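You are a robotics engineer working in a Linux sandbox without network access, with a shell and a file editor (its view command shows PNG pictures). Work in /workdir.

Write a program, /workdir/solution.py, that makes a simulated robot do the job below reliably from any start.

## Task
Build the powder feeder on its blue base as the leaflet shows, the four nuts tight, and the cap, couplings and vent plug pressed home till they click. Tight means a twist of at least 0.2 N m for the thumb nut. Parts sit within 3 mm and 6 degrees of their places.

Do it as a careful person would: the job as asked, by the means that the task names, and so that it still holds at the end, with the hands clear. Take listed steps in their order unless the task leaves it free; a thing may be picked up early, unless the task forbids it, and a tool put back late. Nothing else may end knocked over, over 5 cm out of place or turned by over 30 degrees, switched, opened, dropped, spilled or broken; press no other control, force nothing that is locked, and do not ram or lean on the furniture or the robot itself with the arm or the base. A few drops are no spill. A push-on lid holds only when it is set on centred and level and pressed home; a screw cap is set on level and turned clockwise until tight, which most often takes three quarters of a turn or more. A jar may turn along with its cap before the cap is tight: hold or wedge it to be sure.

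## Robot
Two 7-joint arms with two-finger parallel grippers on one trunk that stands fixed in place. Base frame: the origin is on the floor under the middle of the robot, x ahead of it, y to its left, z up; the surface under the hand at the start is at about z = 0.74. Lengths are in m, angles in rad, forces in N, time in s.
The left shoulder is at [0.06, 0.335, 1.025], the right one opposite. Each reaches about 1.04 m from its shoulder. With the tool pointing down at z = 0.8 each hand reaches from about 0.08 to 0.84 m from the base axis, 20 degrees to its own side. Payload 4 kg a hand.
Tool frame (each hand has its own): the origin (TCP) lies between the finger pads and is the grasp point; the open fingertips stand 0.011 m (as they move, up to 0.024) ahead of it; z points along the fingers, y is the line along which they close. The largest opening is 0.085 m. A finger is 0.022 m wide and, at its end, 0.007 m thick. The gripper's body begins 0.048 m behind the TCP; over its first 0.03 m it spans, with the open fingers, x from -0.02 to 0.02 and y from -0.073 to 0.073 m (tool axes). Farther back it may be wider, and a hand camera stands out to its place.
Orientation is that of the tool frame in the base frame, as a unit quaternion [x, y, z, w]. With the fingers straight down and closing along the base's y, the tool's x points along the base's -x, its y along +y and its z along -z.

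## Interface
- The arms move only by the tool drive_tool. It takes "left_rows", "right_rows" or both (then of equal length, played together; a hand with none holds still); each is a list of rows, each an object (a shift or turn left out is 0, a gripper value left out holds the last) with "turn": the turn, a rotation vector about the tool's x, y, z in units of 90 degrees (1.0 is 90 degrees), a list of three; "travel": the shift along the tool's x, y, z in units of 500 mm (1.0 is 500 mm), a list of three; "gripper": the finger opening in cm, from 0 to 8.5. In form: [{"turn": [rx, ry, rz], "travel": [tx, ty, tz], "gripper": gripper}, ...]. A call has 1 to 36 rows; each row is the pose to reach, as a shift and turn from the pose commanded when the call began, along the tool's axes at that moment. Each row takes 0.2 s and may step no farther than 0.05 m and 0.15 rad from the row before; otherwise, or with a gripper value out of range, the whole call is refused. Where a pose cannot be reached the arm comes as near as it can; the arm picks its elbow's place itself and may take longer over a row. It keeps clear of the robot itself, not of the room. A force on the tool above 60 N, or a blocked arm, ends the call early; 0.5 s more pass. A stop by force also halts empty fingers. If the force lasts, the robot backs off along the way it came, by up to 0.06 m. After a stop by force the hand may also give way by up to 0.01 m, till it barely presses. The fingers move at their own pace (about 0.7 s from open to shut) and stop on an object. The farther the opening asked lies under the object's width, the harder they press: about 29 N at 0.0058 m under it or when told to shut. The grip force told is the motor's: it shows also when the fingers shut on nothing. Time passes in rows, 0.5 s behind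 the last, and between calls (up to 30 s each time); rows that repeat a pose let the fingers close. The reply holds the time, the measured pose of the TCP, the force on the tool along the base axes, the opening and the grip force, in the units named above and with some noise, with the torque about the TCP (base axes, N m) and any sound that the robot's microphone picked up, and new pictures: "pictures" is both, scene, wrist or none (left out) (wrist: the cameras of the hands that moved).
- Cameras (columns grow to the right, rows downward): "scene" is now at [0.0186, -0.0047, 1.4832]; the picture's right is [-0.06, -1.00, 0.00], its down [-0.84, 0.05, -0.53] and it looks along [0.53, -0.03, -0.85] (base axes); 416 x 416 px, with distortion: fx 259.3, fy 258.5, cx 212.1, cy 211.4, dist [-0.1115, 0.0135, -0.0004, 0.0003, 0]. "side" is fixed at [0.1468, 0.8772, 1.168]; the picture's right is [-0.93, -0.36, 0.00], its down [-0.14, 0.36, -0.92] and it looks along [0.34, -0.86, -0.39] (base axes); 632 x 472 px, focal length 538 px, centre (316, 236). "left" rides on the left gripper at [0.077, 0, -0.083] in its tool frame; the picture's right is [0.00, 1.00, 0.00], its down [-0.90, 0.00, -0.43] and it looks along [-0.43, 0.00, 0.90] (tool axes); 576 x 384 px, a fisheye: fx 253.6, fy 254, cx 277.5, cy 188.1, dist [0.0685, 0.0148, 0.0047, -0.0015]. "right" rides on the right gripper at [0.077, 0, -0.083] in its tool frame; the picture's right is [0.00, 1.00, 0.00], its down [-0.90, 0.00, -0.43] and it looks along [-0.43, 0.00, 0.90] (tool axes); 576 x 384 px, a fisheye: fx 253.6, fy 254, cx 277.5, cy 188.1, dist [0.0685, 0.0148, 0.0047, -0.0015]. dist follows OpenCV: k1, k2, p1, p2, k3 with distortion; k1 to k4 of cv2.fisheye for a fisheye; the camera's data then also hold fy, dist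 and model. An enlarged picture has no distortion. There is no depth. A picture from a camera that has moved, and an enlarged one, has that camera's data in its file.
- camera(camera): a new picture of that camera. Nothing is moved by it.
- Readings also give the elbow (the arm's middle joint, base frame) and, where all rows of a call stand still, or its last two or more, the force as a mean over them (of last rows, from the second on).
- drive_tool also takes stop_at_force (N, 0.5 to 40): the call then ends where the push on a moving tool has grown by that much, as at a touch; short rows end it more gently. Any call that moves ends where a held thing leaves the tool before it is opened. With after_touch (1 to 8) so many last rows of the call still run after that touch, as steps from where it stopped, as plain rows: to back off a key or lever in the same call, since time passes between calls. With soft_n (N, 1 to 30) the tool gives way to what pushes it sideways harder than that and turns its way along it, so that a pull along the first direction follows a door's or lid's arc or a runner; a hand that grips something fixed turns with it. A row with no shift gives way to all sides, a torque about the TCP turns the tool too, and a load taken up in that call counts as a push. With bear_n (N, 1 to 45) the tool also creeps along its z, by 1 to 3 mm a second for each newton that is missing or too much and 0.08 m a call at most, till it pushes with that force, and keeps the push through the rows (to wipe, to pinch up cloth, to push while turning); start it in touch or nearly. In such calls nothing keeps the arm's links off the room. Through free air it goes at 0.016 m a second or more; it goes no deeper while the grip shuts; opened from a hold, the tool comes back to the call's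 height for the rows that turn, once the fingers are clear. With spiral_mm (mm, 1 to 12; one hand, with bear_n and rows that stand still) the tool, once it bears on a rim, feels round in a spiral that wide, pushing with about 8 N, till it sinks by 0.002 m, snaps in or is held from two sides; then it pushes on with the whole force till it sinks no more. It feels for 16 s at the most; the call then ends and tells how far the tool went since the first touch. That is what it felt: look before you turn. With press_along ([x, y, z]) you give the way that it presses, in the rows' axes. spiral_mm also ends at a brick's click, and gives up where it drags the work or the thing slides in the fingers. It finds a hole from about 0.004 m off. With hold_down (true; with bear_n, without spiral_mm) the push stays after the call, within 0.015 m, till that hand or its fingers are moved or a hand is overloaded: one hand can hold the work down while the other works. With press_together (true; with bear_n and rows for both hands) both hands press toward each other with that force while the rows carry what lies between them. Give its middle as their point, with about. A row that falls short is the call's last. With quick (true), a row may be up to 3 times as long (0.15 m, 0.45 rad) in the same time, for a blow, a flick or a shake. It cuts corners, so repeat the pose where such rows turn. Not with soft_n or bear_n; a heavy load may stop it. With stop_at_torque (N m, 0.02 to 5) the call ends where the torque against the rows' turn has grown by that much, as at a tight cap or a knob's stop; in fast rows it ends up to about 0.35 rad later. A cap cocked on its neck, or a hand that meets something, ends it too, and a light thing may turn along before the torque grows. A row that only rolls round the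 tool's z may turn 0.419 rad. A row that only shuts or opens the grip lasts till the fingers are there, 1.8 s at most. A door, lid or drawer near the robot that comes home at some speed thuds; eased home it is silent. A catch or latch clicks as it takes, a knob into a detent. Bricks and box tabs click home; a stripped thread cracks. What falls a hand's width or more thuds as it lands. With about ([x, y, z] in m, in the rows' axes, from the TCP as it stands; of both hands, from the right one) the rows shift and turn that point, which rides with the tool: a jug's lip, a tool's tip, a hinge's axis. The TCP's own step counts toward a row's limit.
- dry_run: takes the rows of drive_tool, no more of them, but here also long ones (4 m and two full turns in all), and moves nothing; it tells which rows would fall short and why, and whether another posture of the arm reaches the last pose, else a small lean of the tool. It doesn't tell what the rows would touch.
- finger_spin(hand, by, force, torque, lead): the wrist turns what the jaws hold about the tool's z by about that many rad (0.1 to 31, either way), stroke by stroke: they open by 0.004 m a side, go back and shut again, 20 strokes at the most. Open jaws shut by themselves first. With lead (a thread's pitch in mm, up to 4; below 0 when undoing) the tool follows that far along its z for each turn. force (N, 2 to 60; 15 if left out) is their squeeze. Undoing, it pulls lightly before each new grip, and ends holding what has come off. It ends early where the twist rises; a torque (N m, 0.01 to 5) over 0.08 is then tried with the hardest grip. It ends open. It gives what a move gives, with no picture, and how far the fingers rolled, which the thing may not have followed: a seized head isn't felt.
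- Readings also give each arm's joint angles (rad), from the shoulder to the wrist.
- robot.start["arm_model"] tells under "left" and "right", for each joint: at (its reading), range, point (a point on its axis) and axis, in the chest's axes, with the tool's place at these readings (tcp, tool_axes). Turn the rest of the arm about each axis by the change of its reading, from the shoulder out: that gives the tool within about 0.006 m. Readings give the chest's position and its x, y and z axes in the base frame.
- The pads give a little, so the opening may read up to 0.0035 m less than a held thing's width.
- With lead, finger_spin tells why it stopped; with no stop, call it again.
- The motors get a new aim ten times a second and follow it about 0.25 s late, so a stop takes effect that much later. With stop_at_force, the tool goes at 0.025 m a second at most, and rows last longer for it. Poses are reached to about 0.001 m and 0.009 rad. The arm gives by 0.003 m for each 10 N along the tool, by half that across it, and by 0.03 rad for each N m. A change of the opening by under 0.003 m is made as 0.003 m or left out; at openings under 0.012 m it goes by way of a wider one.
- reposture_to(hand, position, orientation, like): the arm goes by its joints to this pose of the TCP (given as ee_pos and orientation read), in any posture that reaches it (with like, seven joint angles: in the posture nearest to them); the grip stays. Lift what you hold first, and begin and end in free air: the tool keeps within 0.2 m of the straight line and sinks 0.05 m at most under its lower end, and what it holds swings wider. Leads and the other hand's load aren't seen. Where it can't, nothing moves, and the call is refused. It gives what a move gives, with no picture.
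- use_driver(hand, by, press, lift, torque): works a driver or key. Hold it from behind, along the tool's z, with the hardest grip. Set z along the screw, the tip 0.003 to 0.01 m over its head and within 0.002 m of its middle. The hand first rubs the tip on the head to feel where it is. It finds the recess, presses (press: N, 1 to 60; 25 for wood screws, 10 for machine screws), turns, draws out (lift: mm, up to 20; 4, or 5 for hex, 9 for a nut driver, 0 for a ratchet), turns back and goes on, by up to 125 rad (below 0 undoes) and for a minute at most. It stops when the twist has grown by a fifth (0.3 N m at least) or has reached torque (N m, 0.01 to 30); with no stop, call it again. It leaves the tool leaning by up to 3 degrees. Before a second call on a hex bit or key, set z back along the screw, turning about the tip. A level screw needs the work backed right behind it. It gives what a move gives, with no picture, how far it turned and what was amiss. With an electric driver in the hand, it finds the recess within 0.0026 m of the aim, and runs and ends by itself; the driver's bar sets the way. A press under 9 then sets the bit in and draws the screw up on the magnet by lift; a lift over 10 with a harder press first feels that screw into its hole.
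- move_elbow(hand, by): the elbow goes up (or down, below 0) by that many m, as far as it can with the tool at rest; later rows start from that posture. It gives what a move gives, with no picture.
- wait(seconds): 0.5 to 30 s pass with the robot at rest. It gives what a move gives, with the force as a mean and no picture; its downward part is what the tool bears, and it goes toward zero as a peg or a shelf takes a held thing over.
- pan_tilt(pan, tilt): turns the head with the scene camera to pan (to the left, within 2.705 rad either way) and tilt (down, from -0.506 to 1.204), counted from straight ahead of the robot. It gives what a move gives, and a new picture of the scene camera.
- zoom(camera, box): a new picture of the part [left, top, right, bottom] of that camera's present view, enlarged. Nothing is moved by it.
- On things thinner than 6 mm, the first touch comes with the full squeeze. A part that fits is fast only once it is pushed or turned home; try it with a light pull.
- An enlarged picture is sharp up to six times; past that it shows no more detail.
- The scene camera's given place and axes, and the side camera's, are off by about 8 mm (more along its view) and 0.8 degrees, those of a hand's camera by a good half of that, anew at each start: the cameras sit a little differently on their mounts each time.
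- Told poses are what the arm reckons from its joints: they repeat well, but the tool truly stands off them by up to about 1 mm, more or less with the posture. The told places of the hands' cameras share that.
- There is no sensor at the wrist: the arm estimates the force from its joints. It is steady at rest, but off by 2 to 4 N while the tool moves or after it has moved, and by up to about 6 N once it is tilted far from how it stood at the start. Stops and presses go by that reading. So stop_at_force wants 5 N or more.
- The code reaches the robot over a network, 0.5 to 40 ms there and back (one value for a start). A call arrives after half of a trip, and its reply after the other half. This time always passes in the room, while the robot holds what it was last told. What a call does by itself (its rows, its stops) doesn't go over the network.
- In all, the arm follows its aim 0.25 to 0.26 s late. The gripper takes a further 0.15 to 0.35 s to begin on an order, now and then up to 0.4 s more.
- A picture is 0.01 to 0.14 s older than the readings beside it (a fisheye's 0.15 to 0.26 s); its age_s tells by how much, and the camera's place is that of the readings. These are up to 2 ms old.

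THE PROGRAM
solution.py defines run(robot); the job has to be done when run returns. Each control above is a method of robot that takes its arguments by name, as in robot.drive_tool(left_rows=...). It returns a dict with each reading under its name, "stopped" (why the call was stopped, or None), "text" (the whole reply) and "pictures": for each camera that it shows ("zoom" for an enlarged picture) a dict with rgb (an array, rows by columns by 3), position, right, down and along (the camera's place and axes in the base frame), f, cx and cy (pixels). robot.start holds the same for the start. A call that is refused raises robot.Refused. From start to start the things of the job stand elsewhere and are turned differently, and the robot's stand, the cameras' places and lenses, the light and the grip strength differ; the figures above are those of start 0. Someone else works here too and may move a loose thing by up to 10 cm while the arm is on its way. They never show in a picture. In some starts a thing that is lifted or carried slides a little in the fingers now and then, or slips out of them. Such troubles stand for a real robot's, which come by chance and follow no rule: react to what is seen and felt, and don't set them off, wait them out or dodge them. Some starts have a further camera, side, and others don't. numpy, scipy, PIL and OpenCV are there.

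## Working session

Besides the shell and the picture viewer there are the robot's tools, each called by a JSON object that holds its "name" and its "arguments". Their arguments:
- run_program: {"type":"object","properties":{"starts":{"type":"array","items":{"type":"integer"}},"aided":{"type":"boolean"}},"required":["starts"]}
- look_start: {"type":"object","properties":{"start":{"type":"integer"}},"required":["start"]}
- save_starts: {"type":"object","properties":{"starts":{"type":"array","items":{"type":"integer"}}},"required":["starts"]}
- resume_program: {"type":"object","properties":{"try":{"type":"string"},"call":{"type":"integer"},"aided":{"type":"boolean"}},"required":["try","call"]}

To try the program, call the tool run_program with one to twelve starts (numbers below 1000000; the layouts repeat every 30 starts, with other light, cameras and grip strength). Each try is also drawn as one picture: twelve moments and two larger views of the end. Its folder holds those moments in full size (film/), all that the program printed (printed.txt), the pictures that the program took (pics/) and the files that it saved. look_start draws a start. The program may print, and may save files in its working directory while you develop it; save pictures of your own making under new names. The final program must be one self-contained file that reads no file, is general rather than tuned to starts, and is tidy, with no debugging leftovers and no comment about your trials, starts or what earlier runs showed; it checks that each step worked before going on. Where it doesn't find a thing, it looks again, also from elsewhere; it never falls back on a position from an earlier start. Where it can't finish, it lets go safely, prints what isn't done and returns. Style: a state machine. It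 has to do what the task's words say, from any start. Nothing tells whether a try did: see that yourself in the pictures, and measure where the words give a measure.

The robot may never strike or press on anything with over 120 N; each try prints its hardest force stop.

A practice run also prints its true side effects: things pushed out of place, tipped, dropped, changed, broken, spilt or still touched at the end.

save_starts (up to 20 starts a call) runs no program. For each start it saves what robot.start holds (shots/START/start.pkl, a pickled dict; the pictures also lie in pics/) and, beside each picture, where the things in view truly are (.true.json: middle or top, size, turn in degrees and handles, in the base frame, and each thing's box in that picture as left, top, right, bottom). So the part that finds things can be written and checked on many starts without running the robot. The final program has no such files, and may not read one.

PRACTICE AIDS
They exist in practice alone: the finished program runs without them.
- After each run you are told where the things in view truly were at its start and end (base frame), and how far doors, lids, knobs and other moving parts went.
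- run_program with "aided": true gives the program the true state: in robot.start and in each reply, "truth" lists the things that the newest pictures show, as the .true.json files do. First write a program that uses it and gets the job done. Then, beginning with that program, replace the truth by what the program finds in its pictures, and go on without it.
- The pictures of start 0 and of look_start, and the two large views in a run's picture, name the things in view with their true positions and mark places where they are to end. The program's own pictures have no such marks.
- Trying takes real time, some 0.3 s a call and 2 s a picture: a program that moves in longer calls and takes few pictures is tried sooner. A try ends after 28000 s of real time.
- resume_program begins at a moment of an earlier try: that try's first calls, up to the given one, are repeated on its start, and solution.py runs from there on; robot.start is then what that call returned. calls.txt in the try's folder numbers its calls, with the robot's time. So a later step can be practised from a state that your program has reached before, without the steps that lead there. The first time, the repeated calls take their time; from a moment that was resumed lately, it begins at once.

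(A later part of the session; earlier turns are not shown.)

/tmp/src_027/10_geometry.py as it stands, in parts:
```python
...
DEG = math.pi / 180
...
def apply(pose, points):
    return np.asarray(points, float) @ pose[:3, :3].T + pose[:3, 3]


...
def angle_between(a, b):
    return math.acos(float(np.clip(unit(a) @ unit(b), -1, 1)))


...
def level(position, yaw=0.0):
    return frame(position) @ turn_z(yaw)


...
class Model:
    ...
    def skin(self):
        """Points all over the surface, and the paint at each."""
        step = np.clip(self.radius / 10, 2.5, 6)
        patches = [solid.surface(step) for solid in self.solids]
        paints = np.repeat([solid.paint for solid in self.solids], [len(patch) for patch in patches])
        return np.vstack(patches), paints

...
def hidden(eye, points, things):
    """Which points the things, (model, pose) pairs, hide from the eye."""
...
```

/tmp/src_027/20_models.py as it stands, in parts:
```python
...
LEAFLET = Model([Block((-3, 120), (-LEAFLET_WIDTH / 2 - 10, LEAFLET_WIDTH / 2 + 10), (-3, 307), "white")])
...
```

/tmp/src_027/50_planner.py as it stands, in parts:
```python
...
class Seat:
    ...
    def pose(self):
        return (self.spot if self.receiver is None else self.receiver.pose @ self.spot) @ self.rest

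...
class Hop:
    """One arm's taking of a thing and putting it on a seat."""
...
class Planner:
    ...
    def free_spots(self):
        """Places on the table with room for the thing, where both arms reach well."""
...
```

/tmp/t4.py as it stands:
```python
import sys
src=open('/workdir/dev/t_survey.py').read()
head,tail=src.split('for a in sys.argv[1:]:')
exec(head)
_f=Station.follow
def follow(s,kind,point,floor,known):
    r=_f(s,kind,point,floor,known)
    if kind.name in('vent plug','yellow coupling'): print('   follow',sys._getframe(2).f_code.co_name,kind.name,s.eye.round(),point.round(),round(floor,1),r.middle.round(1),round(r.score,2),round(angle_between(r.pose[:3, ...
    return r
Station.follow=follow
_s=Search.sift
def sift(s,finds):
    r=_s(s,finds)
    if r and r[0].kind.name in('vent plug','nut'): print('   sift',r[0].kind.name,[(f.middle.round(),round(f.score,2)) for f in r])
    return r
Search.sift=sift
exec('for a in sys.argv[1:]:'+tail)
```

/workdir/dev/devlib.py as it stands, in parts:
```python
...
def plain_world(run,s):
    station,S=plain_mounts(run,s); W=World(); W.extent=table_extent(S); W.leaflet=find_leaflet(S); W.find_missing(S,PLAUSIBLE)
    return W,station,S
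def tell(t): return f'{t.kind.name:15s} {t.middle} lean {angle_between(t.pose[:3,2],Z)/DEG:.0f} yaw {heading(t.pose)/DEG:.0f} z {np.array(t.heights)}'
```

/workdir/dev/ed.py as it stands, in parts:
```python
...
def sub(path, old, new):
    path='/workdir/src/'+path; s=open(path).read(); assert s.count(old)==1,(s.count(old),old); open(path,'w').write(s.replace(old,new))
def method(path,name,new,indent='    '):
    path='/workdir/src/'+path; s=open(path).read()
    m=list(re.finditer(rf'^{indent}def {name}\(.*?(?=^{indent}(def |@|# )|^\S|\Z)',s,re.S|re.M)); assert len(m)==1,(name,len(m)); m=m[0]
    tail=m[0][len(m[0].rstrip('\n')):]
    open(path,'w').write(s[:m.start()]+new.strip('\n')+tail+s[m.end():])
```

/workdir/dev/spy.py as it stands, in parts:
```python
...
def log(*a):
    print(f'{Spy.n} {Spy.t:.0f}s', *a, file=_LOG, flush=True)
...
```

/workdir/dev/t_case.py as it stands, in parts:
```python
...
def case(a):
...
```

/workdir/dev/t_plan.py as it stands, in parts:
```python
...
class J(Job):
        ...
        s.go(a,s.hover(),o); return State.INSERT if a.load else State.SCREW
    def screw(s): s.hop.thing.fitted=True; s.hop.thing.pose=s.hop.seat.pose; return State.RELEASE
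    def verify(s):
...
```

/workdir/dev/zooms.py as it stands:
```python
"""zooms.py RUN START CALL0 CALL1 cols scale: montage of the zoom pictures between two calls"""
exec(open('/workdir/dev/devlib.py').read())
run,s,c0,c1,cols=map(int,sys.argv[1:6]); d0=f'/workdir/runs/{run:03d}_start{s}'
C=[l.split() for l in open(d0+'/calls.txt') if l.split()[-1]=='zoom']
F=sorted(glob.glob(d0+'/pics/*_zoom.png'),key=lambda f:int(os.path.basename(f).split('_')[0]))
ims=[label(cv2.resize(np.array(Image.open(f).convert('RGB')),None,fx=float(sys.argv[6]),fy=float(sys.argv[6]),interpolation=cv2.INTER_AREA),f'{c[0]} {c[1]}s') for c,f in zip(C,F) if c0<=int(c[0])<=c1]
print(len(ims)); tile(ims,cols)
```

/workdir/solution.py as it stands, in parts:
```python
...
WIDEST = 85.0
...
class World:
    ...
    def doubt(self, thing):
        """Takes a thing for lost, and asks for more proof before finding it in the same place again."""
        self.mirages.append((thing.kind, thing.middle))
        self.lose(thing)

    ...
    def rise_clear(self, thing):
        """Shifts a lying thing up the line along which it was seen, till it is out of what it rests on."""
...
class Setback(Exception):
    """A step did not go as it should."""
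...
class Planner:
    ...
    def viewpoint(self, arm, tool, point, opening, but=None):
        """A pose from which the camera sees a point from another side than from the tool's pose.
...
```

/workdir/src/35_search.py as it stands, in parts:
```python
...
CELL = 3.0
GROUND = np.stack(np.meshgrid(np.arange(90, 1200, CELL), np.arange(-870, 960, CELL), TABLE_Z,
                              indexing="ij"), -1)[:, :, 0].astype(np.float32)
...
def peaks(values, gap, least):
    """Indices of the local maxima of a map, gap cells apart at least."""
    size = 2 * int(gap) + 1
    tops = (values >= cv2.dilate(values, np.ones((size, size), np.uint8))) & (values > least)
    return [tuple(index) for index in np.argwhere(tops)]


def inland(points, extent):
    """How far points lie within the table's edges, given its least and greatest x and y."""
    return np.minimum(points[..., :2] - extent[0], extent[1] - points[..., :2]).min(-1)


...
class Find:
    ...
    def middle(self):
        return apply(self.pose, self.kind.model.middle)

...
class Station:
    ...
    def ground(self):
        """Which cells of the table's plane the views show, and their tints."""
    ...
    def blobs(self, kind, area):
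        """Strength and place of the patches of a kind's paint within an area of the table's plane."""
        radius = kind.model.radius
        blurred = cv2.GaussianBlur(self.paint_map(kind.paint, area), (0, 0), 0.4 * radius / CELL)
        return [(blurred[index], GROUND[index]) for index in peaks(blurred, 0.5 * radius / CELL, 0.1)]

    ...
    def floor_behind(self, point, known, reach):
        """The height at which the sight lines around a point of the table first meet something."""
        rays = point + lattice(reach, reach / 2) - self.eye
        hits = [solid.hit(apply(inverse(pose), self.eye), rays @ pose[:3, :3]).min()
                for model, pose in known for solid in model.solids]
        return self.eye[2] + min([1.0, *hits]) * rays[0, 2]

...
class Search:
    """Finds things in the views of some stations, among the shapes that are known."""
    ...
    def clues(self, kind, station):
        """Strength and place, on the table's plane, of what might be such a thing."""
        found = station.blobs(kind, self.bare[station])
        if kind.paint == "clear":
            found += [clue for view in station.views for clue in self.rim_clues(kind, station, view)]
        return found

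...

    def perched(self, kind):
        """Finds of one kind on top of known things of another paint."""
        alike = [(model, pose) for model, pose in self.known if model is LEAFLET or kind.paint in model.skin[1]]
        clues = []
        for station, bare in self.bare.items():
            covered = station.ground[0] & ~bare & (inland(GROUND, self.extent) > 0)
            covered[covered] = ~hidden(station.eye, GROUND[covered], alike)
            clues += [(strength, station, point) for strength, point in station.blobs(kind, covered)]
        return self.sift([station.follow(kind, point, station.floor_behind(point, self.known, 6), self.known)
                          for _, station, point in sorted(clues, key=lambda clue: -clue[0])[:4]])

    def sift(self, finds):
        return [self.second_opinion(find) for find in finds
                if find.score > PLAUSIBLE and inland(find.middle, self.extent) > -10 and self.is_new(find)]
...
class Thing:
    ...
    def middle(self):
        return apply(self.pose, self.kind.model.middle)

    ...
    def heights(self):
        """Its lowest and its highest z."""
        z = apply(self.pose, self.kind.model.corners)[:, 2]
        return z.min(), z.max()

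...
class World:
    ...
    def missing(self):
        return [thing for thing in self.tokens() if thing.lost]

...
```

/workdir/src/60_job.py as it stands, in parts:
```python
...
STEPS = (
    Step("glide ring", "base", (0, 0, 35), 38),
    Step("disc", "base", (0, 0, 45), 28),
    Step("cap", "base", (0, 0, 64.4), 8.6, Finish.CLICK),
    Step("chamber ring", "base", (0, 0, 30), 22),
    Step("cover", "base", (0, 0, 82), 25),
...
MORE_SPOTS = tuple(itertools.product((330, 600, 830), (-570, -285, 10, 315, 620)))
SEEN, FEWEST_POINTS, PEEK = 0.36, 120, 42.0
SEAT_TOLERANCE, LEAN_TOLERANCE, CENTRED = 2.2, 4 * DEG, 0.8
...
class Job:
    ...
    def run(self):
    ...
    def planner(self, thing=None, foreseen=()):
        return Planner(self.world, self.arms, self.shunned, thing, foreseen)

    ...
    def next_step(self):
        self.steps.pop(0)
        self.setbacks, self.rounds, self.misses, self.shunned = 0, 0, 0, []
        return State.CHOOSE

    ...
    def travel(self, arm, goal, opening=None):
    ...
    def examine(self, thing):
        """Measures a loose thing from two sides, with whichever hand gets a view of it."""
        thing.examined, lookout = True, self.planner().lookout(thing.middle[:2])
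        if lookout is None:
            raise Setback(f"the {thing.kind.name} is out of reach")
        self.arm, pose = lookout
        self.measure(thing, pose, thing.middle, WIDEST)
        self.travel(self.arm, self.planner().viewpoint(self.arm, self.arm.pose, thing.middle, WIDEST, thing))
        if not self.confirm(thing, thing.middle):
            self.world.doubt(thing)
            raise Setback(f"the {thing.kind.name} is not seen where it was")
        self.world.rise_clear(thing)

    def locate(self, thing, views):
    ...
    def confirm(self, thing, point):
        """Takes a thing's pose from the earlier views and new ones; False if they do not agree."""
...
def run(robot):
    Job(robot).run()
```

```bash
cd /workdir && cat > /tmp/e3.py <<'EOF'
exec(open('/workdir/dev/ed.py').read())
f='35_search.py'
method(f,'perched','''
    def perched(self, kind):
        """Finds of one kind on top of known things of another paint."""
        alike = [(model, pose) for model, pose in self.known if model is LEAFLET or kind.paint in model.skin[1]]
        clues = []
        for station, bare in self.bare.items():
            area = station.ground[0] & (inland(GROUND, self.extent) > 0)
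            area[area] = ~hidden(station.eye, GROUND[area], alike)
            clues += [(strength, station, GROUND[index]) for strength, index in station.blobs(kind, area)
                      if not bare[index]]
        return self.sift([station.follow(kind, point, station.floor_behind(point, self.known, 6), self.known)
                          for _, station, point in sorted(clues, key=lambda clue: -clue[0])[:10]])
''')
sub(f,'''        """Strength and place of the patches of a kind's paint within an area of the table's plane."""''',
'''        """Strength and cell of the patches of a kind's paint within an area of the table's plane."""''')
sub(f,'''        return [(blurred[index], GROUND[index]) for index in peaks(blurred, 0.5 * radius / CELL, 0.1)]''',
'''        return [(blurred[index], index) for index in peaks(blurred, 0.5 * radius / CELL, 0.1)]''')
sub(f,'''        found = station.blobs(kind, self.bare[station])
''','''        found = [(strength, GROUND[index]) for strength, index in station.blobs(kind, self.bare[station])]
''')
EOF
python /tmp/e3.py; python dev/build.py; sed -i "s/if kind.name in('vent plug','yellow coupling'): print/if floor>741: print/" /tmp/t4.py; python /tmp/t4.py 23:63 19:33 21:28 23:71 &
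cat > /tmp/t5.py <<'EOF'
import sys
exec(open('/workdir/dev/devlib.py').read())
cv2.setNumThreads(1)
orig=Search.perched
def perched(s,kind):
    t0=time.time(); r=orig(s,kind); print('  perched',kind.name,[(f.middle.round(1),round(f.score,2),round(angle_between(f.pose[:3,2],Z)/DEG)) for f in r],'%.1fs'%(time.time()-t0)); return r
Search.perched=perched
for a in sys.argv[1:]:
    W,station,S=plain_world(*map(int,a.split(':'))); print('==',a)
    for t in W.things:
        if t.lost: print('   missing',t.kind.name)
        elif t.heights[0]>744: print('  ',tell(t))
EOF
python /tmp/t5.py 27:123 27:118 25:101 > /tmp/o5.txt; wait; cat /tmp/o5.txt
```

```text
2761 lines
   sift nut [(array([ 747., -114.,  748.]), 0.87), (array([ 524., -219.,  748.]), 0.88), (array([ 514., -472.,  748.]), 0.82), (array([ 507., -276.,  754.]), 0.36), (array([ 516., -304.,  754.]), 0.25), (array([ 516., -266.,  754.]), 0.27), (array([ 393., -278.,  748.]), 0.49), (array([ 394., -278.,  748.]), 0.49), (array([ 576., -496.,  754.]), 0.34)]
   sift vent plug [(array([ 582., -310.,  749.]), 0.41), (array([ 581., -309.,  749.]), 0.42), (array([ 582., -315.,  749.]), 0.34), (array([ 589., -313.,  749.]), 0.33), (array([ 394., -284.,  749.]), 0.45), (array([ 395., -273.,  749.]), 0.48), (array([ 569., -338.,  749.]), 0.05)]
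   follow find_missing vent plug [ 637. -143. 1144.] [ 681. -237.  740.] 763.5 [ 675.9 -228.1  775. ] 0.38 0
   follow find_missing vent plug [ 427. -143. 1145.] [ 603. -300.  740.] 761.2 [ 587.3 -292.3  772.7] 0.28 180
   follow find_missing vent plug [ 427. -433. 1145.] [ 603. -324.  740.] 761.3 [ 587.4 -330.8  770.2] 0.25 90
   follow find_missing vent plug [ 637. -433. 1143.] [ 681. -402.  740.] 763.5 [ 676.5 -404.5  775. ] 0.44 0
   follow find_missing vent plug [ 434.  161. 1155.] [423. -60. 740.] 770.1 [425.6 -35.5 779. ] 0.31 90
   follow find_missing vent plug [ 427. -143. 1145.] [ 606. -270.  740.] 763.5 [ 599.5 -268.5  772.4] 0.09 90
   follow find_missing vent plug [ 427. -433. 1145.] [ 606. -396.  740.] 763.5 [ 600.4 -404.5  772.4] 0.17 90
   follow find_missing vent plug [ 427. -433. 1145.] [ 603. -375.  740.] 761.4 [ 586.2 -374.   772.9] 0.1 180
   follow find_missing vent plug [ 427. -143. 1145.] [ 390. -285.  740.] 755.0 [ 395.2 -278.3  763.9] 0.64 90
   follow find_missing vent plug [ 427. -143. 1145.] [ 606. -246.  740.] 763.5 [ 586.1 -243.2  775. ] 0.1 180
   sift vent plug [(array([ 677., -405.,  775.]), 0.44), (array([ 395., -278.,  764.]), 0.61)]
== 23:63 7 leaflet [780. 234.] 36.8s 92 70 92 92 78 67 67 77 78 84 84 80 80 72 68 88 87 82 49 84 61
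    nut              0.49 [ 394.08 -278.14  747.5 ] lean 0 yaw -0 err 143.7 0
    vent plug        0.61 [ 395.22 -278.3   763.94] lean 90 yaw 165 err 0.0 0
   sift nut [(array([ 514., -473.,  748.]), 0.8), (array([ 749., -115.,  748.]), 0.8), (array([ 526., -220.,  748.]), 0.83), (array([ 395., -280.,  748.]), 0.48), (array([ 518., -307.,  754.]), 0.22), (array([ 395., -280.,  748.]), 0.48)]
   sift vent plug [(array([ 584., -314.,  749.]), 0.31), (array([ 585., -313.,  749.]), 0.41), (array([ 587., -314.,  749.]), 0.38), (array([ 592., -311.,  749.]), 0.37), (array([ 395., -286.,  749.]), 0.47)]
   follow find_missing vent plug [ 432.  156. 1148.] [426. -60. 740.] 770.4 [428.7 -34.5 779.4] 0.26 90
   follow find_missing vent plug [ 430. -142. 1143.] [ 606. -300.  740.] 763.5 [ 583.3 -294.2  772.4] 0.27 90
   follow find_missing vent plug [ 430. -142. 1143.] [ 393. -288.  740.] 755.0 [ 397.2 -280.1  763.9] 0.72 90
   follow find_missing vent plug [ 639. -142. 1144.] [ 681. -237.  740.] 763.5 [ 677.7 -231.6  772.4] 0.28 90
   follow find_missing vent plug [ 641. -432. 1142.] [ 681. -405.  740.] 763.5 [ 678.3 -405.   775. ] 0.44 0
   follow find_missing vent plug [ 430. -142. 1143.] [420. -36. 740.] 763.7 [420.1 -47.2 775.2] 0.28 180
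   follow find_missing vent plug [ 430. -432. 1143.] [ 606. -327.  740.] 763.5 [ 583.1 -331.8  775. ] 0.23 180
   follow find_missing vent plug [ 430. -142. 1143.] [ 606. -372.  740.] 763.5 [ 583.3 -351.1  772.4] 0.15 90
   follow find_missing vent plug [ 430. -142. 1143.] [ 606. -270.  740.] 763.5 [ 598.5 -265.4  772.4] 0.12 90
   follow find_missing vent plug [ 430. -142. 1143.] [ 606. -213.  740.] 763.5 [ 596.7 -200.7  775. ] 0.22 0
   sift vent plug [(array([ 397., -280.,  764.]), 0.61), (array([ 678., -405.,  775.]), 0.44)]
== 19:33 8 leaflet [783. 240.] 37.6s 92 65 90 90 77 59 62 72 73 83 79 73 74 62 61 83 80 80 48 75 61
    nut              0.48 [ 394.56 -280.08  747.5 ] lean 0 yaw -0 err 144.0 0
    vent plug        0.61 [ 397.19 -280.12  763.94] lean 90 yaw 164 err 0.0 0
   sift nut [(array([ 472., -130.,  748.]), 0.42), (array([677., -31., 748.]), 0.83), (array([377.,  56., 748.]), 0.84), (array([ 530., -321.,  748.]), 0.86), (array([ 402., -219.,  748.]), 0.49), (array([ 402., -219.,  748.]), 0.49)]
   sift vent plug [(array([ 671., -412.,  752.]), 0.5), (array([ 392., -164.,  749.]), 0.38), (array([ 403., -225.,  749.]), 0.46), (array([ 403., -213.,  749.]), 0.39)]
   follow find_missing vent plug [ 639. -424. 1138.] [ 681. -414.  740.] 773.8 [ 670.5 -422.   782.7] 0.38 90
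   follow find_missing vent plug [ 430.  163. 1141.] [423. 225. 740.] 750.0 [425.2 224.2 758.9] 0.3 90
   follow find_missing vent plug [ 427. -424. 1139.] [ 402. -207.  740.] 755.0 [ 404.1 -221.7  763.9] 0.71 90
   follow find_missing vent plug [ 428. -135. 1139.] [ 402. -225.  740.] 755.0 [ 403.8 -221.6  763.9] 0.68 90
   follow find_missing vent plug [ 427. -424. 1139.] [ 606. -183.  740.] 763.5 [ 586.7 -210.8  772.4] 0.19 90
   follow find_missing vent plug [ 428. -135. 1139.] [ 606. -162.  740.] 763.5 [ 587. -161.  775.] 0.12 180
   follow find_missing vent plug [ 430.  163. 1141.] [450. 270. 740.] 750.0 [449.3 261.6 761.5] 0.35 0
   follow find_missing vent plug [ 640. -135. 1138.] [ 681. -255.  740.] 763.5 [ 677.2 -245.6  772.4] 0.29 90
   follow find_missing vent plug [ 427. -424. 1139.] [ 606. -285.  740.] 763.5 [ 599.6 -304.8  772.4] 0.12 90
   follow find_missing vent plug [ 427. -424. 1139.] [ 606. -318.  740.] 763.5 [ 599.2 -325.3  772.4] 0.35 90
   sift vent plug [(array([ 404., -222.,  764.]), 0.69), (array([ 404., -222.,  764.]), 0.69)]
== 21:28 8 leaflet [789. 342.] 41.6s 93 72 87 89 74 63 68 77 72 84 83 75 74 73 70 86 84 83 49 75 69
    nut              0.49 [ 402.39 -218.58  747.5 ] lean 0 yaw 0 err 0.6 0
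    vent plug        0.69 [ 403.84 -221.58  763.94] lean 90 yaw 95 err 0.0 0
   sift nut [(array([ 619., -325.,  754.]), 0.14), (array([ 307., -175.,  748.]), 0.81), (array([335., -66., 748.]), 0.88), (array([ 303., -385.,  748.]), 0.86), (array([ 253., -122.,  754.]), 0.46), (array([ 374., -330.,  748.]), 0.51), (array([ 370., -342.,  754.]), 0.44), (array([ 370., -340.,  754.]), 0.4), (array([ 242., -116.,  754.]), 0.38)]
   sift vent plug [(array([ 636., -194.,  749.]), 0.2), (array([ 290., -235.,  749.]), 0.66), (array([ 304., -479.,  749.]), 0.44), (array([ 549., -476.,  752.]), 0.39), (array([ 289., -235.,  749.]), 0.65)]
   follow find_missing nut [ 640. -431. 1145.] [ 627. -318.  740.] 793.6 [ 629.8 -342.8  801.1] 0.15 0
   follow find_missing nut [ 432.  161. 1147.] [243.  54. 740.] 750.0 [250.1  59.  763.8] 0.07 90
   follow find_missing nut [ 429. -141. 1146.] [246.  66. 740.] 750.0 [250.4  53.8 763.8] 0.03 90
   follow find_missing nut [ 429. -432. 1145.] [ 294. -462.  740.] 796.0 [ 318.1 -460.   809.8] 0.08 90
== 23:71 8 leaflet [660. 216.] 32.0s 94 75 80 87 82 69 66 72 74 65 82 86 80 69 56 88 86 81 86 77 66
    yellow coupling  0.56 [ 377.97 -340.53  762.97] lean 90 yaw 106 err 0.0 0
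  perched vent plug [(array([ 396.6, -277.3,  763.9]), 0.62, 90), (array([ 678.3, -402.7,  772.4]), 0.39, 90)] 2.3s
== 27:123
   vent plug       [ 396.56 -277.26  763.94] lean 90 yaw 164 z [755.   772.89]
  perched vent plug [(array([ 677.3, -132.5,  772.4]), 0.4, 90), (array([ 404. , -220.3,  763.9]), 0.71, 90), (array([ 403.5, -221. ,  763.9]), 0.7, 90)] 2.3s
== 27:118
   vent plug       [ 403.99 -220.26  763.94] lean 90 yaw 95 z [755.   772.89]
  perched yellow coupling [(array([ 378.5, -339.6,  763. ]), 0.78, 90)] 2.0s
== 25:101
   yellow coupling [ 378.55 -339.6   762.97] lean 90 yaw 105 z [755.   770.94]
```

```bash
cd /workdir && sed -i 's/key=lambda clue: -clue\[0\])\[:10\]\])/key=lambda clue: -clue[0])[:20]])/' src/35_search.py && cat > dev/exam.py <<'EOF'
# practice only: sends every loose thing through make_room/examine once
def prepare(job, start):
    job.steps=[next(s for s in STEPS if s.part==n and not s.only_ready) for n in dict.fromkeys(s.part for s in STEPS)]
    job.unchecked=[]
    job.first_hop=lambda things,seat: Hop(math.inf)
    make_room,examine=job.make_room,job.examine
    def my_examine(t):
        before=t.pose; examine(t)
        log(f' EXAMINED {t.kind.name}', t.middle, 'moved', t.middle-apply(before,t.kind.model.middle), 'lean %.0f'%(angle_between(t.pose[:3,2],Z)/DEG), 'z0 %.1f'%t.heights[0])
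    def my_make_room():
        part=next(t for t in job.world.things if t.loose and t.kind.name==job.steps[0].part)
        return job.next_step() if part.examined else make_room()
    job.make_room,job.examine=my_make_room,my_examine
EOF
python dev/build.py dev/spy.py dev/hooks.py dev/exam.py; ps aux --sort=-%cpu | head -4
```

```text
2900 lines
USER       PID %CPU %MEM    VSZ   RSS TTY      STAT START   TIME COMMAND
root      4376  0.7  0.0      0     0 ?        I    01:14   6:33 [kdamond.0]
root         1  0.6  0.3  67276 15212 ?        S<Ll Dec24   6:55 /process_api --firecracker-init --addr 0.0.0.0:2024 --max-ws-buffer-size 32768 --block-local-connections --log-vsock-port 5002 --control-vsock-port 5001 --listen-vsock-port 2024 --tcp-readiness-only --auth-required
```

{"name": "run_program", "arguments": {"starts": [123,112,101,118], "aided": true}}

```text
start 123: the program ran to its end; ended at 374 s after 237 calls; force stops 0; side effects: none; picture: runs/028_start123/film.png
truly, at the start (base frame, m): feeder drive base middle [0.575, -0.072, 0.793], turned -90.0 degrees; glide ring middle [0.687, 0.388, 0.745], turned 40.0 degrees; metering disc middle [0.454, 0.299, 0.749], turned 32.0 degrees; chamber ring middle [0.66, 0.191, 0.766], turned -100.0 degrees; chamber cover middle [0.493, 0.129, 0.756], turned -84.0 degrees; white spreader shoe middle [0.797, -0.095, 0.767], turned 115.0 degrees; black suction shoe middle [0.582, -0.31, 0.767], turned -40.0 degrees; hopper funnel middle [0.42, -0.042, 0.768], turned 174.0 degrees; stirrer cone middle [0.505, -0.285, 0.776], turned 66.0 degrees; sight tube middle [0.71, -0.005, 0.768], turned -2.0 degrees; powder sieve middle [0.436, -0.384, 0.75], turned -119.0 degrees; hopper lid middle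 [0.552, -0.375, 0.75], turned -91.0 degrees; red hub cap middle [0.381, -0.144, 0.747], turned 138.0 degrees; thumb nut middle [0.525, -0.219, 0.747], turned 87.0 degrees; thumb nut middle [0.747, -0.114, 0.747], turned 172.0 degrees; thumb nut middle [0.514, -0.472, 0.747], turned 5.0 degrees
truly, at the end (base frame, m): feeder drive base middle [0.575, -0.072, 0.793], turned -90.0 degrees; glide ring middle [0.687, 0.388, 0.745], turned 40.0 degrees; metering disc middle [0.454, 0.299, 0.749], turned 32.0 degrees; chamber ring middle [0.66, 0.191, 0.766], turned -100.0 degrees; chamber cover middle [0.493, 0.129, 0.756], turned -84.0 degrees; white spreader shoe middle [0.797, -0.095, 0.767], turned 115.0 degrees; black suction shoe middle [0.582, -0.31, 0.767], turned -40.0 degrees; hopper funnel middle [0.462, -0.121, 0.761], turned -166.0 degrees; stirrer cone middle [0.505, -0.285, 0.776], turned 66.0 degrees; sight tube middle [0.71, -0.005, 0.768], turned -2.0 degrees; powder sieve middle [0.436, -0.384, 0.75], turned -119.0 degrees; hopper lid middle [0.552, -0.375, 0.75], turned -91.0 degrees; red hub cap middle [0.381, -0.144, 0.747], turned 138.0 degrees; thumb nut middle [0.525, -0.219, 0.747], turned 87.0 degrees; thumb nut middle [0.747, -0.114, 0.747], turned 172.0 degrees; thumb nut middle [0.514, -0.472, 0.747], turned 5.0 degrees
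Setback in make_room: the funnel is not seen where it was
The feeder is built.

start 112: the program ran to its end; ended at 1671 s after 1113 calls; force stops 0; side effects: none; picture: runs/028_start112/film.png
truly, at the start (base frame, m): feeder drive base middle [0.632, 0.131, 0.793], turned -89.0 degrees; glide ring middle [0.504, 0.256, 0.745], turned 78.0 degrees; metering disc middle [0.568, 0.546, 0.749], turned -78.0 degrees; chamber ring middle [0.652, 0.348, 0.766], turned 11.0 degrees; chamber cover middle [0.497, 0.384, 0.756], turned -90.0 degrees; white spreader shoe middle [0.774, -0.056, 0.767], turned 170.0 degrees; black suction shoe middle [0.774, -0.232, 0.767], turned 44.0 degrees; hopper funnel middle [0.464, -0.06, 0.768], turned 165.0 degrees; stirrer cone middle [0.449, -0.125, 0.776], turned -100.0 degrees; sight tube middle [0.706, 0.472, 0.768], turned 173.0 degrees; powder sieve middle [0.587, -0.138, 0.75], turned 128.0 degrees; hopper lid middle [0.688, -0.32, 0.75], turned 87.0 degrees; red hub cap middle [0.838, -0.029, 0.747], turned -162.0 degrees; thumb nut middle [0.568, -0.351, 0.747], turned 101.0 degrees; thumb nut middle [0.419, -0.215, 0.747], turned 41.0 degrees; thumb nut middle [0.613, 0.007, 0.747], turned 14.0 degrees
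truly, at the end (base frame, m): feeder drive base middle [0.632, 0.131, 0.793], turned -89.0 degrees; glide ring middle [0.504, 0.256, 0.745], turned 78.0 degrees; metering disc middle [0.568, 0.546, 0.749], turned -78.0 degrees; chamber ring middle [0.652, 0.348, 0.766], turned 11.0 degrees; chamber cover middle [0.497, 0.384, 0.756], turned -90.0 degrees; white spreader shoe middle [0.774, -0.056, 0.767], turned 170.0 degrees; black suction shoe middle [0.774, -0.232, 0.767], turned 44.0 degrees; hopper funnel middle [0.464, -0.06, 0.768], turned 165.0 degrees; stirrer cone middle [0.449, -0.125, 0.776], turned -100.0 degrees; sight tube middle [0.706, 0.472, 0.768], turned 173.0 degrees; powder sieve middle [0.587, -0.138, 0.75], turned 128.0 degrees; hopper lid middle [0.688, -0.32, 0.75], turned 87.0 degrees; red hub cap middle [0.838, -0.029, 0.747], turned -162.0 degrees; thumb nut middle [0.568, -0.351, 0.747], turned 101.0 degrees; thumb nut middle [0.419, -0.215, 0.747], turned 41.0 degrees; thumb nut middle [0.613, 0.007, 0.747], turned 14.0 degrees
Setback in make_room: the black shoe is not seen where it was
Setback in make_room: the black shoe is not seen where it was
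Setback in make_room: the black shoe is not seen where it was
Setback in make_room: the black shoe is not seen where it was
Setback in search: not found: black shoe
Setback in make_room: the black shoe is not seen where it was
Setback in search: not found: black shoe
Setback in search: not found: black shoe
Setback in make_room: the black shoe is not seen where it was
Setback in search: not found: black shoe
Setback in make_room: the black shoe is not where it was
Setback in search: not found: black shoe
Not done: black shoe, white shoe, yellow coupling, green coupling, vent plug, funnel, stirrer, sight tube, sieve, lid

start 101: the program ran to its end; ended at 317 s after 208 calls; force stops 0; side effects: none; picture: runs/028_start101/film.png
truly, at the start (base frame, m): feeder drive base middle [0.484, -0.057, 0.793], turned 101.0 degrees; glide ring middle [0.52, 0.344, 0.745], turned -74.0 degrees; metering disc middle [0.293, 0.259, 0.749], turned 32.0 degrees; chamber ring middle [0.544, 0.19, 0.766], turned -80.0 degrees; chamber cover middle [0.293, 0.073, 0.756], turned -92.0 degrees; white spreader shoe middle [0.628, -0.334, 0.767], turned -77.0 degrees; black suction shoe middle [0.544, -0.476, 0.767], turned -117.0 degrees; hopper funnel middle [0.31, -0.483, 0.768], turned -179.0 degrees; stirrer cone middle [0.262, -0.12, 0.776], turned 133.0 degrees; sight tube middle [0.364, 0.402, 0.768], turned -51.0 degrees; powder sieve middle [0.631, -0.196, 0.75], turned 167.0 degrees; hopper lid middle [0.715, -0.357, 0.75], turned 53.0 degrees; red hub cap middle [0.603, 0.077, 0.747], turned -89.0 degrees; thumb nut middle [0.303, -0.385, 0.747], turned -13.0 degrees; thumb nut middle [0.373, -0.33, 0.747], turned 143.0 degrees; thumb nut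 middle [0.335, -0.067, 0.747], turned 118.0 degrees
truly, at the end (base frame, m): feeder drive base middle [0.484, -0.057, 0.793], turned 101.0 degrees; glide ring middle [0.52, 0.344, 0.745], turned -74.0 degrees; metering disc middle [0.293, 0.259, 0.749], turned 32.0 degrees; chamber ring middle [0.544, 0.19, 0.766], turned -80.0 degrees; chamber cover middle [0.293, 0.073, 0.756], turned -92.0 degrees; white spreader shoe middle [0.628, -0.334, 0.767], turned -77.0 degrees; black suction shoe middle [0.544, -0.476, 0.767], turned -117.0 degrees; hopper funnel middle [0.31, -0.483, 0.768], turned -179.0 degrees; stirrer cone middle [0.262, -0.12, 0.776], turned 133.0 degrees; sight tube middle [0.364, 0.402, 0.768], turned -51.0 degrees; powder sieve middle [0.631, -0.196, 0.75], turned 167.0 degrees; hopper lid middle [0.715, -0.357, 0.75], turned 53.0 degrees; red hub cap middle [0.603, 0.077, 0.747], turned -89.0 degrees; thumb nut middle [0.303, -0.385, 0.747], turned -13.0 degrees; thumb nut middle [0.373, -0.33, 0.747], turned 143.0 degrees; thumb nut middle [0.335, -0.067, 0.747], turned 118.0 degrees
The feeder is built.

start 118: the program ran to its end; ended at 333 s after 213 calls; force stops 0; side effects: none; picture: runs/028_start118/film.png
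truly, at the start (base frame, m): feeder drive base middle [0.538, 0.031, 0.793], turned 3.0 degrees; glide ring middle [0.518, 0.382, 0.745], turned 118.0 degrees; metering disc middle [0.551, 0.504, 0.749], turned 108.0 degrees; chamber ring middle [0.673, 0.208, 0.766], turned 109.0 degrees; chamber cover middle [0.456, 0.238, 0.756], turned 14.0 degrees; white spreader shoe middle [0.809, -0.252, 0.767], turned 115.0 degrees; black suction shoe middle [0.39, -0.159, 0.767], turned -119.0 degrees; hopper funnel middle [0.671, -0.413, 0.768], turned 172.0 degrees; stirrer cone middle [0.47, -0.13, 0.776], turned 62.0 degrees; sight tube middle [0.668, 0.403, 0.768], turned 147.0 degrees; powder sieve middle [0.388, -0.038, 0.75], turned -29.0 degrees; hopper lid middle [0.559, -0.182, 0.75], turned -149.0 degrees; red hub cap middle [0.716, 0.078, 0.747], turned -50.0 degrees; thumb nut middle [0.376, 0.057, 0.747], turned 128.0 degrees; thumb nut middle [0.402, -0.219, 0.747], turned -172.0 degrees; thumb nut middle [0.53, -0.321, 0.747], turned 107.0 degrees
truly, at the end (base frame, m): feeder drive base middle [0.538, 0.031, 0.793], turned 3.0 degrees; glide ring middle [0.518, 0.382, 0.745], turned 118.0 degrees; metering disc middle [0.551, 0.504, 0.749], turned 108.0 degrees; chamber ring middle [0.673, 0.208, 0.766], turned 109.0 degrees; chamber cover middle [0.456, 0.238, 0.756], turned 14.0 degrees; white spreader shoe middle [0.809, -0.252, 0.767], turned 115.0 degrees; black suction shoe middle [0.39, -0.159, 0.767], turned -119.0 degrees; hopper funnel middle [0.671, -0.413, 0.768], turned 172.0 degrees; stirrer cone middle [0.47, -0.13, 0.776], turned 62.0 degrees; sight tube middle [0.668, 0.403, 0.768], turned 147.0 degrees; powder sieve middle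 [0.388, -0.038, 0.75], turned -29.0 degrees; hopper lid middle [0.559, -0.182, 0.75], turned -149.0 degrees; red hub cap middle [0.716, 0.078, 0.747], turned -50.0 degrees; thumb nut middle [0.376, 0.057, 0.747], turned 128.0 degrees; thumb nut middle [0.402, -0.219, 0.747], turned -172.0 degrees; thumb nut middle [0.53, -0.321, 0.747], turned 107.0 degrees
The feeder is built.
```

```bash
cd /workdir; for s in 123 101 118; do grep -E "EXAMINED|SETBACK" runs/028_start$s/log.txt | cut -c1-150 | awk '{$1="";print}' | sed 's/  */ /g' | grep -E "coupling|vent|SETB|funnel|shoe"; echo; done; grep -E "black shoe|SETBACK" runs/028_start112/log.txt | head -40 | cut -c1-170
```

```text
 223s EXAMINED black shoe [ 582.83 -309.61 766.72] moved [-0.86 0.3 -0.49] lean 0 z0 739.5
 243s EXAMINED white shoe [796.9 -95.31 767.52] moved [-1.02 -0.25 0.31] lean 0 z0 740.3
 255s EXAMINED yellow coupling [ 575.55 -498.34 748.09] moved [-0.85 0.74 0.12] lean 90 z0 740.1
 262s EXAMINED green coupling [ 756.98 -329.26 747.18] moved [-1.04 -0.09 -0.79] lean 90 z0 739.2
 280s EXAMINED vent plug [ 396.11 -278.59 764.04] moved [-0.28 1.09 0.09] lean 87 z0 755.0
 294s !!! SETBACK MAKE_ROOM funnel the funnel is not seen where it was
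 316s EXAMINED funnel [ 462.69 -121.08 761.01] moved [-0.95 0.86 2.69] lean 67 z0 739.5

 188s EXAMINED black shoe [ 544.54 -475.54 767.28] moved [-0.29 0.17 0.07] lean 0 z0 740.1
 197s EXAMINED white shoe [ 628.14 -333.19 766.64] moved [ 0.09 0.4 -0.56] lean 0 z0 739.4
 210s EXAMINED yellow coupling [ 377.9 -340.86 763.3 ] moved [-0.43 -0.05 0.33] lean 90 z0 755.3
 218s EXAMINED green coupling [ 481.11 -501.86 748.61] moved [-0.28 0.21 0.64] lean 90 z0 740.6
 237s EXAMINED vent plug [ 289.67 -235.25 750.54] moved [-0.34 0.11 1.59] lean 90 z0 741.6
 249s EXAMINED funnel [ 310.41 -482.68 768.25] moved [-0.11 0.04 0.25] lean 0 z0 740.2

 216s EXAMINED black shoe [ 390.48 -159.21 768.01] moved [ 0.42 -1.34 0.8 ] lean 0 z0 740.8
 233s EXAMINED white shoe [ 807.45 -250.78 769.41] moved [-1.18 0.94 2.2 ] lean 1 z0 741.9
 242s EXAMINED yellow coupling [745.06 -37.77 749.34] moved [-0.37 -0.37 1.37] lean 91 z0 741.3
 251s EXAMINED green coupling [ 721.61 -223.95 749.5 ] moved [-0.18 -0.56 1.54] lean 90 z0 741.5
 264s EXAMINED vent plug [ 403.59 -221.92 764.29] moved [-0.09 -0.26 0.35] lean 90 z0 755.3
 274s EXAMINED funnel [ 671.39 -412.75 769.41] moved [ 0.15 -0.46 1.41] lean 0 z0 741.4

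81 81s  found black shoe 0.84 [ 774.07 -232.45  767.21] lean 0 yaw 44
131 189s CHOOSE black shoe cpu 39 swivel -2 -15
131 189s MAKE_ROOM black shoe cpu 39 swivel -2 -15
135 199s  inspect black shoe score 0.81 [ 774.97 -232.94  739.1 ] z-axis[0. 0.] yaw 45.0 eye 188
138 201s !!! SETBACK MAKE_ROOM black shoe the black shoe is not seen where it was
138 201s RECOVER black shoe cpu 39 swivel -10 -10
139 202s CHOOSE black shoe cpu 39 swivel -10 -10
139 202s SEARCH black shoe cpu 39 swivel -10 -10
145 206s  found black shoe 0.84 [ 774.27 -232.4   766.54] lean 0 yaw 45
145 206s CHOOSE black shoe cpu 40 swivel -10 -12
145 206s MAKE_ROOM black shoe cpu 40 swivel -10 -12
148 210s  inspect black shoe score 0.81 [ 775.05 -232.82  739.1 ] z-axis[0. 0.] yaw 45.0 eye 190
151 214s !!! SETBACK MAKE_ROOM black shoe the black shoe is not seen where it was
151 214s RECOVER black shoe cpu 41 swivel -10 4
152 216s CHOOSE black shoe cpu 41 swivel -10 4
152 216s SEARCH black shoe cpu 41 swivel -10 4
158 219s  found black shoe 0.85 [ 774.32 -232.22  766.54] lean 0 yaw 44
158 219s CHOOSE black shoe cpu 42 swivel -10 -4
158 219s MAKE_ROOM black shoe cpu 42 swivel -10 -4
161 223s  inspect black shoe score 0.81 [ 774.72 -232.62  739.17] z-axis[0. 0.] yaw 45.0 eye 190
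164 226s !!! SETBACK MAKE_ROOM black shoe the black shoe is not seen where it was
164 226s RECOVER black shoe cpu 42 swivel -10 16
165 228s CHOOSE black shoe cpu 42 swivel -10 16
165 228s SEARCH black shoe cpu 42 swivel -10 16
171 232s  found black shoe 0.84 [ 773.98 -232.27  766.61] lean 0 yaw 45
171 232s CHOOSE black shoe cpu 43 swivel -10 1
171 232s MAKE_ROOM black shoe cpu 43 swivel -10 1
174 236s  inspect black shoe score 0.80 [ 774.85 -232.79  739.11] z-axis[0. 0.] yaw 44.9 eye 190
177 239s !!! SETBACK MAKE_ROOM black shoe the black shoe is not seen where it was
177 239s RECOVER black shoe cpu 43 swivel -10 24
178 240s CHOOSE black shoe cpu 43 swivel -10 24
178 240s SEARCH black shoe cpu 43 swivel -10 24
338 482s !!! SETBACK SEARCH black shoe not found: black shoe
338 482s RECOVER black shoe cpu 167 swivel 22 27
339 486s CHOOSE black shoe cpu 167 swivel 21 27
339 486s SEARCH black shoe cpu 167 swivel 21 27
346 492s  found black shoe 0.84 [ 773.91 -232.1   766.55] lean 0 yaw 45
346 492s CHOOSE black shoe cpu 168 swivel 27 23
346 492s MAKE_ROOM black shoe cpu 168 swivel 27 23
352 502s  inspect black shoe score 0.81 [ 775.04 -232.74  739.07] z-axis[0. 0.] yaw 44.9 eye 190
```

```bash
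cd /workdir && sed -n '/^131 /,/^139 /p' runs/028_start112/log.txt | cut -c1-200; python dev/zooms.py 28 112 133 139 2 0.7; sed -n 1,254p src/40_arm.py | grep -n "def look" -A 40
```

```text
131 189s  confirm nut sup 0.94 [613.9    7.79 740.59] z-axis[0. 0.] yaw 0.0 eye 172 pts 258
131 189s  EXAMINED nut [613.88   7.79 748.09] moved [0.34 0.63 0.59] lean 0 z0 740.6
131 189s CHOOSE nut cpu 39 swivel -2 -15
131 189s MAKE_ROOM nut cpu 39 swivel -2 -15
131 189s CHOOSE black shoe cpu 39 swivel -2 -15
131 189s MAKE_ROOM black shoe cpu 39 swivel -2 -15
132 194s   drive l n20  [ 419.4  600.2 1029.9] F [ 0.5 -0.1  0.6] w85.2 g0 j [-0.4  0.4  0.4  1.5 -0.2  1.3  0.3] 
133 198s   drive r n16  [ 723.7 -321.8  803.1] F [ 0.2 -0.8 -2.5] w84.8 g0 j [-0.2  1.  -0.1  1.2 -0.5  0.8  1.6] 
135 199s  inspect black shoe score 0.81 [ 774.97 -232.94  739.1 ] z-axis[0. 0.] yaw 45.0 eye 188
136 200s   drive r n4  [ 738.6 -297.3  846.9] F [ 1.7 -1.1 -2.5] w84.8 g0 j [ 0.1  1.1  0.2  0.7 -0.2  1.4  1.1] 
138 201s !!! SETBACK MAKE_ROOM black shoe the black shoe is not seen where it was
138 201s RECOVER black shoe cpu 39 swivel -10 -10
139 202s   drive r n3  [ 738.1 -297.6  877.2] F [ 0.7 -0.4 -3.3] w84.8 g0 j [ 0.1  1.1  0.2  0.7 -0.2  1.4  1.1] 
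2
206:    def look(self, point, radius, past_load=True):
207-        """A list with an enlarged picture of a ball around a point; empty if the camera does not face it."""
208-        if not self.still:
209-            self.note(self.robot.wait(seconds=0.5))
210-            self.still = True
211-        local = apply(inverse(self.pose @ self.mount), point)
212-        middle = self.lens.image_of(local)
213-        if local[2] < 20 or not self.lens.contains(middle, -20):
214-            return []
215-        half = np.clip(self.lens.focal[0] * math.atan2(radius, np.linalg.norm(local)), 44, 150)
216-        middle = np.clip(middle, half, self.lens.size - half)
217-        box = np.concatenate([middle - half, middle + half]).round().astype(int).tolist()
218-        picture = dict(self.robot.zoom(camera=self.side, box=box)["pictures"]["zoom"])
219-        self.camera_offset += 0.3 * (place(View(picture).tool) - place(self.pose) - self.camera_offset)
220-        picture["position"] = np.array(picture["position"]) - self.camera_offset / 1000
221-        riders = [(gripper(self.opening), np.eye(4)), *([self.load] if self.load and past_load else [])]
222-        return [View(picture, self.mount, riders, self.wood)]
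223-
224-    def calibrate(self):
225-        """Finds how the camera sits on the hand from pictures of the finger pads, and keeps the best fit."""
226-        shots = []
227-        for opening in (50, 28, WIDEST):
228-            self.set_opening(opening)
229-            view, = self.look(apply(self.pose, Z * (fingertip(opening) - 20)), opening / 2 + 22)
230-            view.riders = []
231-            view.set_mount(TOLD_MOUNT)
232-            shots.append((view, Model([PadEdges(self.opening)])))
233-        view, pads = shots[0]
234-        grid = lattice(10, 1, (X, Y, Z))
235-        found = grid[scan(pads, [view.tool], [view], grid, 1.2).argmax()]
236-        mount = frame(-found @ view.tool[:3, :3]) @ TOLD_MOUNT
237-        spread, total = np.array([5, 5, 5, 0.015, 0.015, 0.015]), np.zeros(6)
238-        for reach in (2, 1.5, 1, 0.7, 0.5, 0.4, 0.3):
239-            rows, offsets, weights = [], [], []
240-            for view, pads in shots:
241-                view.set_mount(mount)
242-                outline = Outline(view, pads, view.tool)
243-                pixels = max(reach * outline.scale, 1.5)
244-                offset, weight = outline.offsets(pixels)
245-                axes = np.kron(np.eye(2), view.tool[:3, :3]) * spread
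246-                rows.append(-outline.slopes(view.eye) @ axes / pixels)
```

View /tmp/m.png

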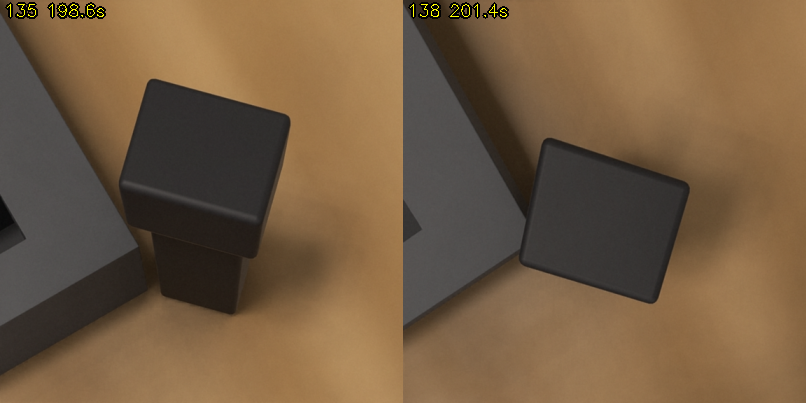

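```bash
cd /workdir && cat > /tmp/e4.py <<'EOF'
exec(open('/workdir/dev/ed.py').read())
f='60_job.py'
sub(f,'''        self.travel(self.arm, self.planner().viewpoint(self.arm, self.arm.pose, thing.middle, WIDEST, thing))
        if not self.confirm(thing, thing.middle):
            self.world.doubt(thing)
            raise Setback(f"the {thing.kind.name} is not seen where it was")
        self.world.rise_clear(thing)
''','''        for _ in range(2):
            self.shunned.append((self.arm, self.arm.pose))
            self.travel(self.arm, self.planner().viewpoint(self.arm, self.arm.pose, thing.middle, WIDEST, thing))
            if self.confirm(thing, thing.middle):
                return self.world.rise_clear(thing)
        self.world.doubt(thing)
        raise Setback(f"the {thing.kind.name} is not seen where it was")
''')
EOF
python /tmp/e4.py; python dev/build.py; grep -c . solution.py; grep -n "def apart" -A 6 src/10_geometry.py; grep -E "confirm .* pts" runs/021_start*/log.txt runs/024_start*/log.txt | awk '{print $NF}' | sort -n | head -30 | tr '\n' ' '; grep -h "SETBACK" runs/021_start*/log.txt runs/024_start*/log.txt | grep "not seen" | awk '{$1="";$2="";print}' | sort | uniq -c; cat runs/025_start*/printed.txt runs/027_start*/printed.txt | sort | uniq -c | sort -rn
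```

```text
2763 lines
2310
101:def apart(a, b):
102-    """How far two poses differ; a turn counts as 100 mm to the radian."""
103-    change = inverse(a) @ b
104-    return np.linalg.norm(place(change)) + 100 * np.linalg.norm(rotvec(change))
105-
106-
107-# ---------------------------------------------------------------------------
101 122 125 127 127 128 131 136 136 137 137 137 137 138 140 140 141 142 143 143 144 145 146 146 147 149 150 150 150 151       1   !!! SETBACK PICK disc the disc is not seen where it was
      1   !!! SETBACK PICK nut the nut is not seen where it was
     21 The feeder is built.
     19 Setback in choose: there is no grip for the part
      6 Setback in align: the nut slipped out of the fingers
      5 Setback in search: not found: vent plug
      4 Setback in search: not found: green coupling
      3 Setback in align: the glide ring slipped out of the fingers
      2 Setback in pick: the glide ring is not seen where it was
      2 Setback in pick: the cover is not seen where it was
      2 Setback in inspect: the glide ring is not where it was
      2 Setback in inspect: the cover is not where it was
      2 Setback in align: the green coupling slipped out of the fingers
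      1 Setback in search: the left arm was stopped: stopped in row 7 (left hand): the arm was blocked (arm near the robot's body); the commanded pose is now the measured one
      1 Setback in search: the left arm does not reach its goal
      1 Setback in screw: the cover is not seen well
      1 Setback in pick: the nut slipped out of the fingers
      1 Setback in pick: the nut is not seen where it was
      1 Setback in pick: the green coupling slipped out of the fingers
      1 Setback in pick: the funnel slipped out of the fingers
      1 Setback in pick: the fingers did not close on the yellow coupling
      1 Setback in pick: the disc slipped out of the fingers
      1 Setback in pick: the disc is not seen where it was
      1 Setback in pick: the cap is not seen where it was
      1 Setback in inspect: the nut is not where it was
      1 Setback in inspect: the disc is not where it was
      1 Setback in inspect: the cap is not where it was
      1 Setback in align: the yellow coupling slipped out of the fingers
      1 Setback in align: the vent plug slipped out of the fingers
      1 Setback in align: the sight tube slipped out of the fingers
      1 Setback in align: the sieve slipped out of the fingers
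      1 Setback in align: the right arm does not reach its goal
      1 Setback in align: the cover is not where it was
      1 Setback in align: the cap slipped out of the fingers
      1 Not done: vent plug, funnel, stirrer, sight tube, sieve, lid
      1 Not done: nut, black shoe, white shoe, yellow coupling, green coupling, vent plug, funnel, stirrer, sight tube, sieve, lid
      1 Not done: green coupling, vent plug, funnel, stirrer, sight tube, sieve, lid
```

```bash
cd /workdir && sed -i 's/SEEN, FEWEST_POINTS, PEEK = 0.36, 120, 42.0/SEEN, FEWEST_POINTS, PEEK = 0.36, 100, 42.0/' src/60_job.py && python dev/build.py && python dev/lint.py | tr '\n' ' '; awk 'length>120' solution.py; (timeout 500 python dev/t_plan.py q 3 22 > /tmp/a.txt &  timeout 500 python dev/t_case.py 27:112:"green coupling":682:-68:771.5:90:82 > /tmp/b.txt; wait); cat /tmp/a.txt /tmp/b.txt
```

```text
2763 lines
unused? __len__ unused? survey unused? choose unused? look_ahead unused? make_room unused? inspect unused? align unused? insert unused? screw unused? verify unused? recover unused? put_away unused local edges {'eye'} == 3
  green coupling  r PARK         c8.4 hc0.1 w16 | d693 t18 s0.45 room 12 | d640 t18 s0.02 room 25
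== 27:112:green coupling:682:-68:771.5:90:82 heights [763.53 779.47] base [632.41 149.28 739.13]
   cpu 0Traceback (most recent call last):
  File "/workdir/dev/t_plan.py", line 59, in <module>
    t0=time.time(); T[0]=0; print('==',S); JOB=J(Fake()); JOB.run(); print('   hops',JOB.n,'cpu %.0f'%(time.time()-t0),'sim %.0f'%T[0],flush=True)
                                                          ~~~~~~~^^
  File "/workdir/src/60_job.py", line 108, in run
    state = getattr(self, state.name.lower())()
  File "/workdir/src/60_job.py", line 335, in centre
    views = arm.look(cover.middle, COVER.radius + 10), arm.look(lid.middle, LID.radius + 10)
            ~~~~~~~~^^^^^^^^^^^^^^^^^^^^^^^^^^^^^^^^^
  File "/workdir/src/40_arm.py", line 209, in look
    self.note(self.robot.wait(seconds=0.5))
              ^^^^^^^^^^^^^^^
AttributeError: 'Fake' object has no attribute 'wait'
```

```bash
cd /workdir && sed -i 's/^    def screw(s): s.hop.thing.fitted=True/    def centre(s): return State.RELEASE\n&/' dev/t_plan.py && python - <<'EOF'
import pickle
P,e,l=pickle.load(open('/workdir/runs/027_start112/world.pkl','rb'))
print([i for i in P if P[i] is None])
EOF
cat > /tmp/t6.py <<'EOF'
import sys
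sys.argv=['x']
__name__='y'
exec(open('/workdir/dev/t_case.py').read())
J_=case('27:112:green coupling:682:-68:771.5:90:82')
print([t.kind.name for t in J_.world.missing()])
for t in J_.world.missing(): t.pose=level(J_.planner(t).free_spots[-1]); t.lost=False
J_.run()
EOF
python /tmp/t6.py
```

```text
[6]
== 27:112:green coupling:682:-68:771.5:90:82 heights [763.53 779.47] base [632.41 149.28 739.13]
['sieve']
  green coupling  l PARK    rack c5.9 hc0.8 w16 | d677 t45 s0.23 room 8 | d606 t-45 s0.16 room 25
  green coupling  l CLICK        c1.3 hc0.0 w16 | d684 t10 s0.32 room 25 | d572 t10 s0.00 room 6
The feeder is built.
```

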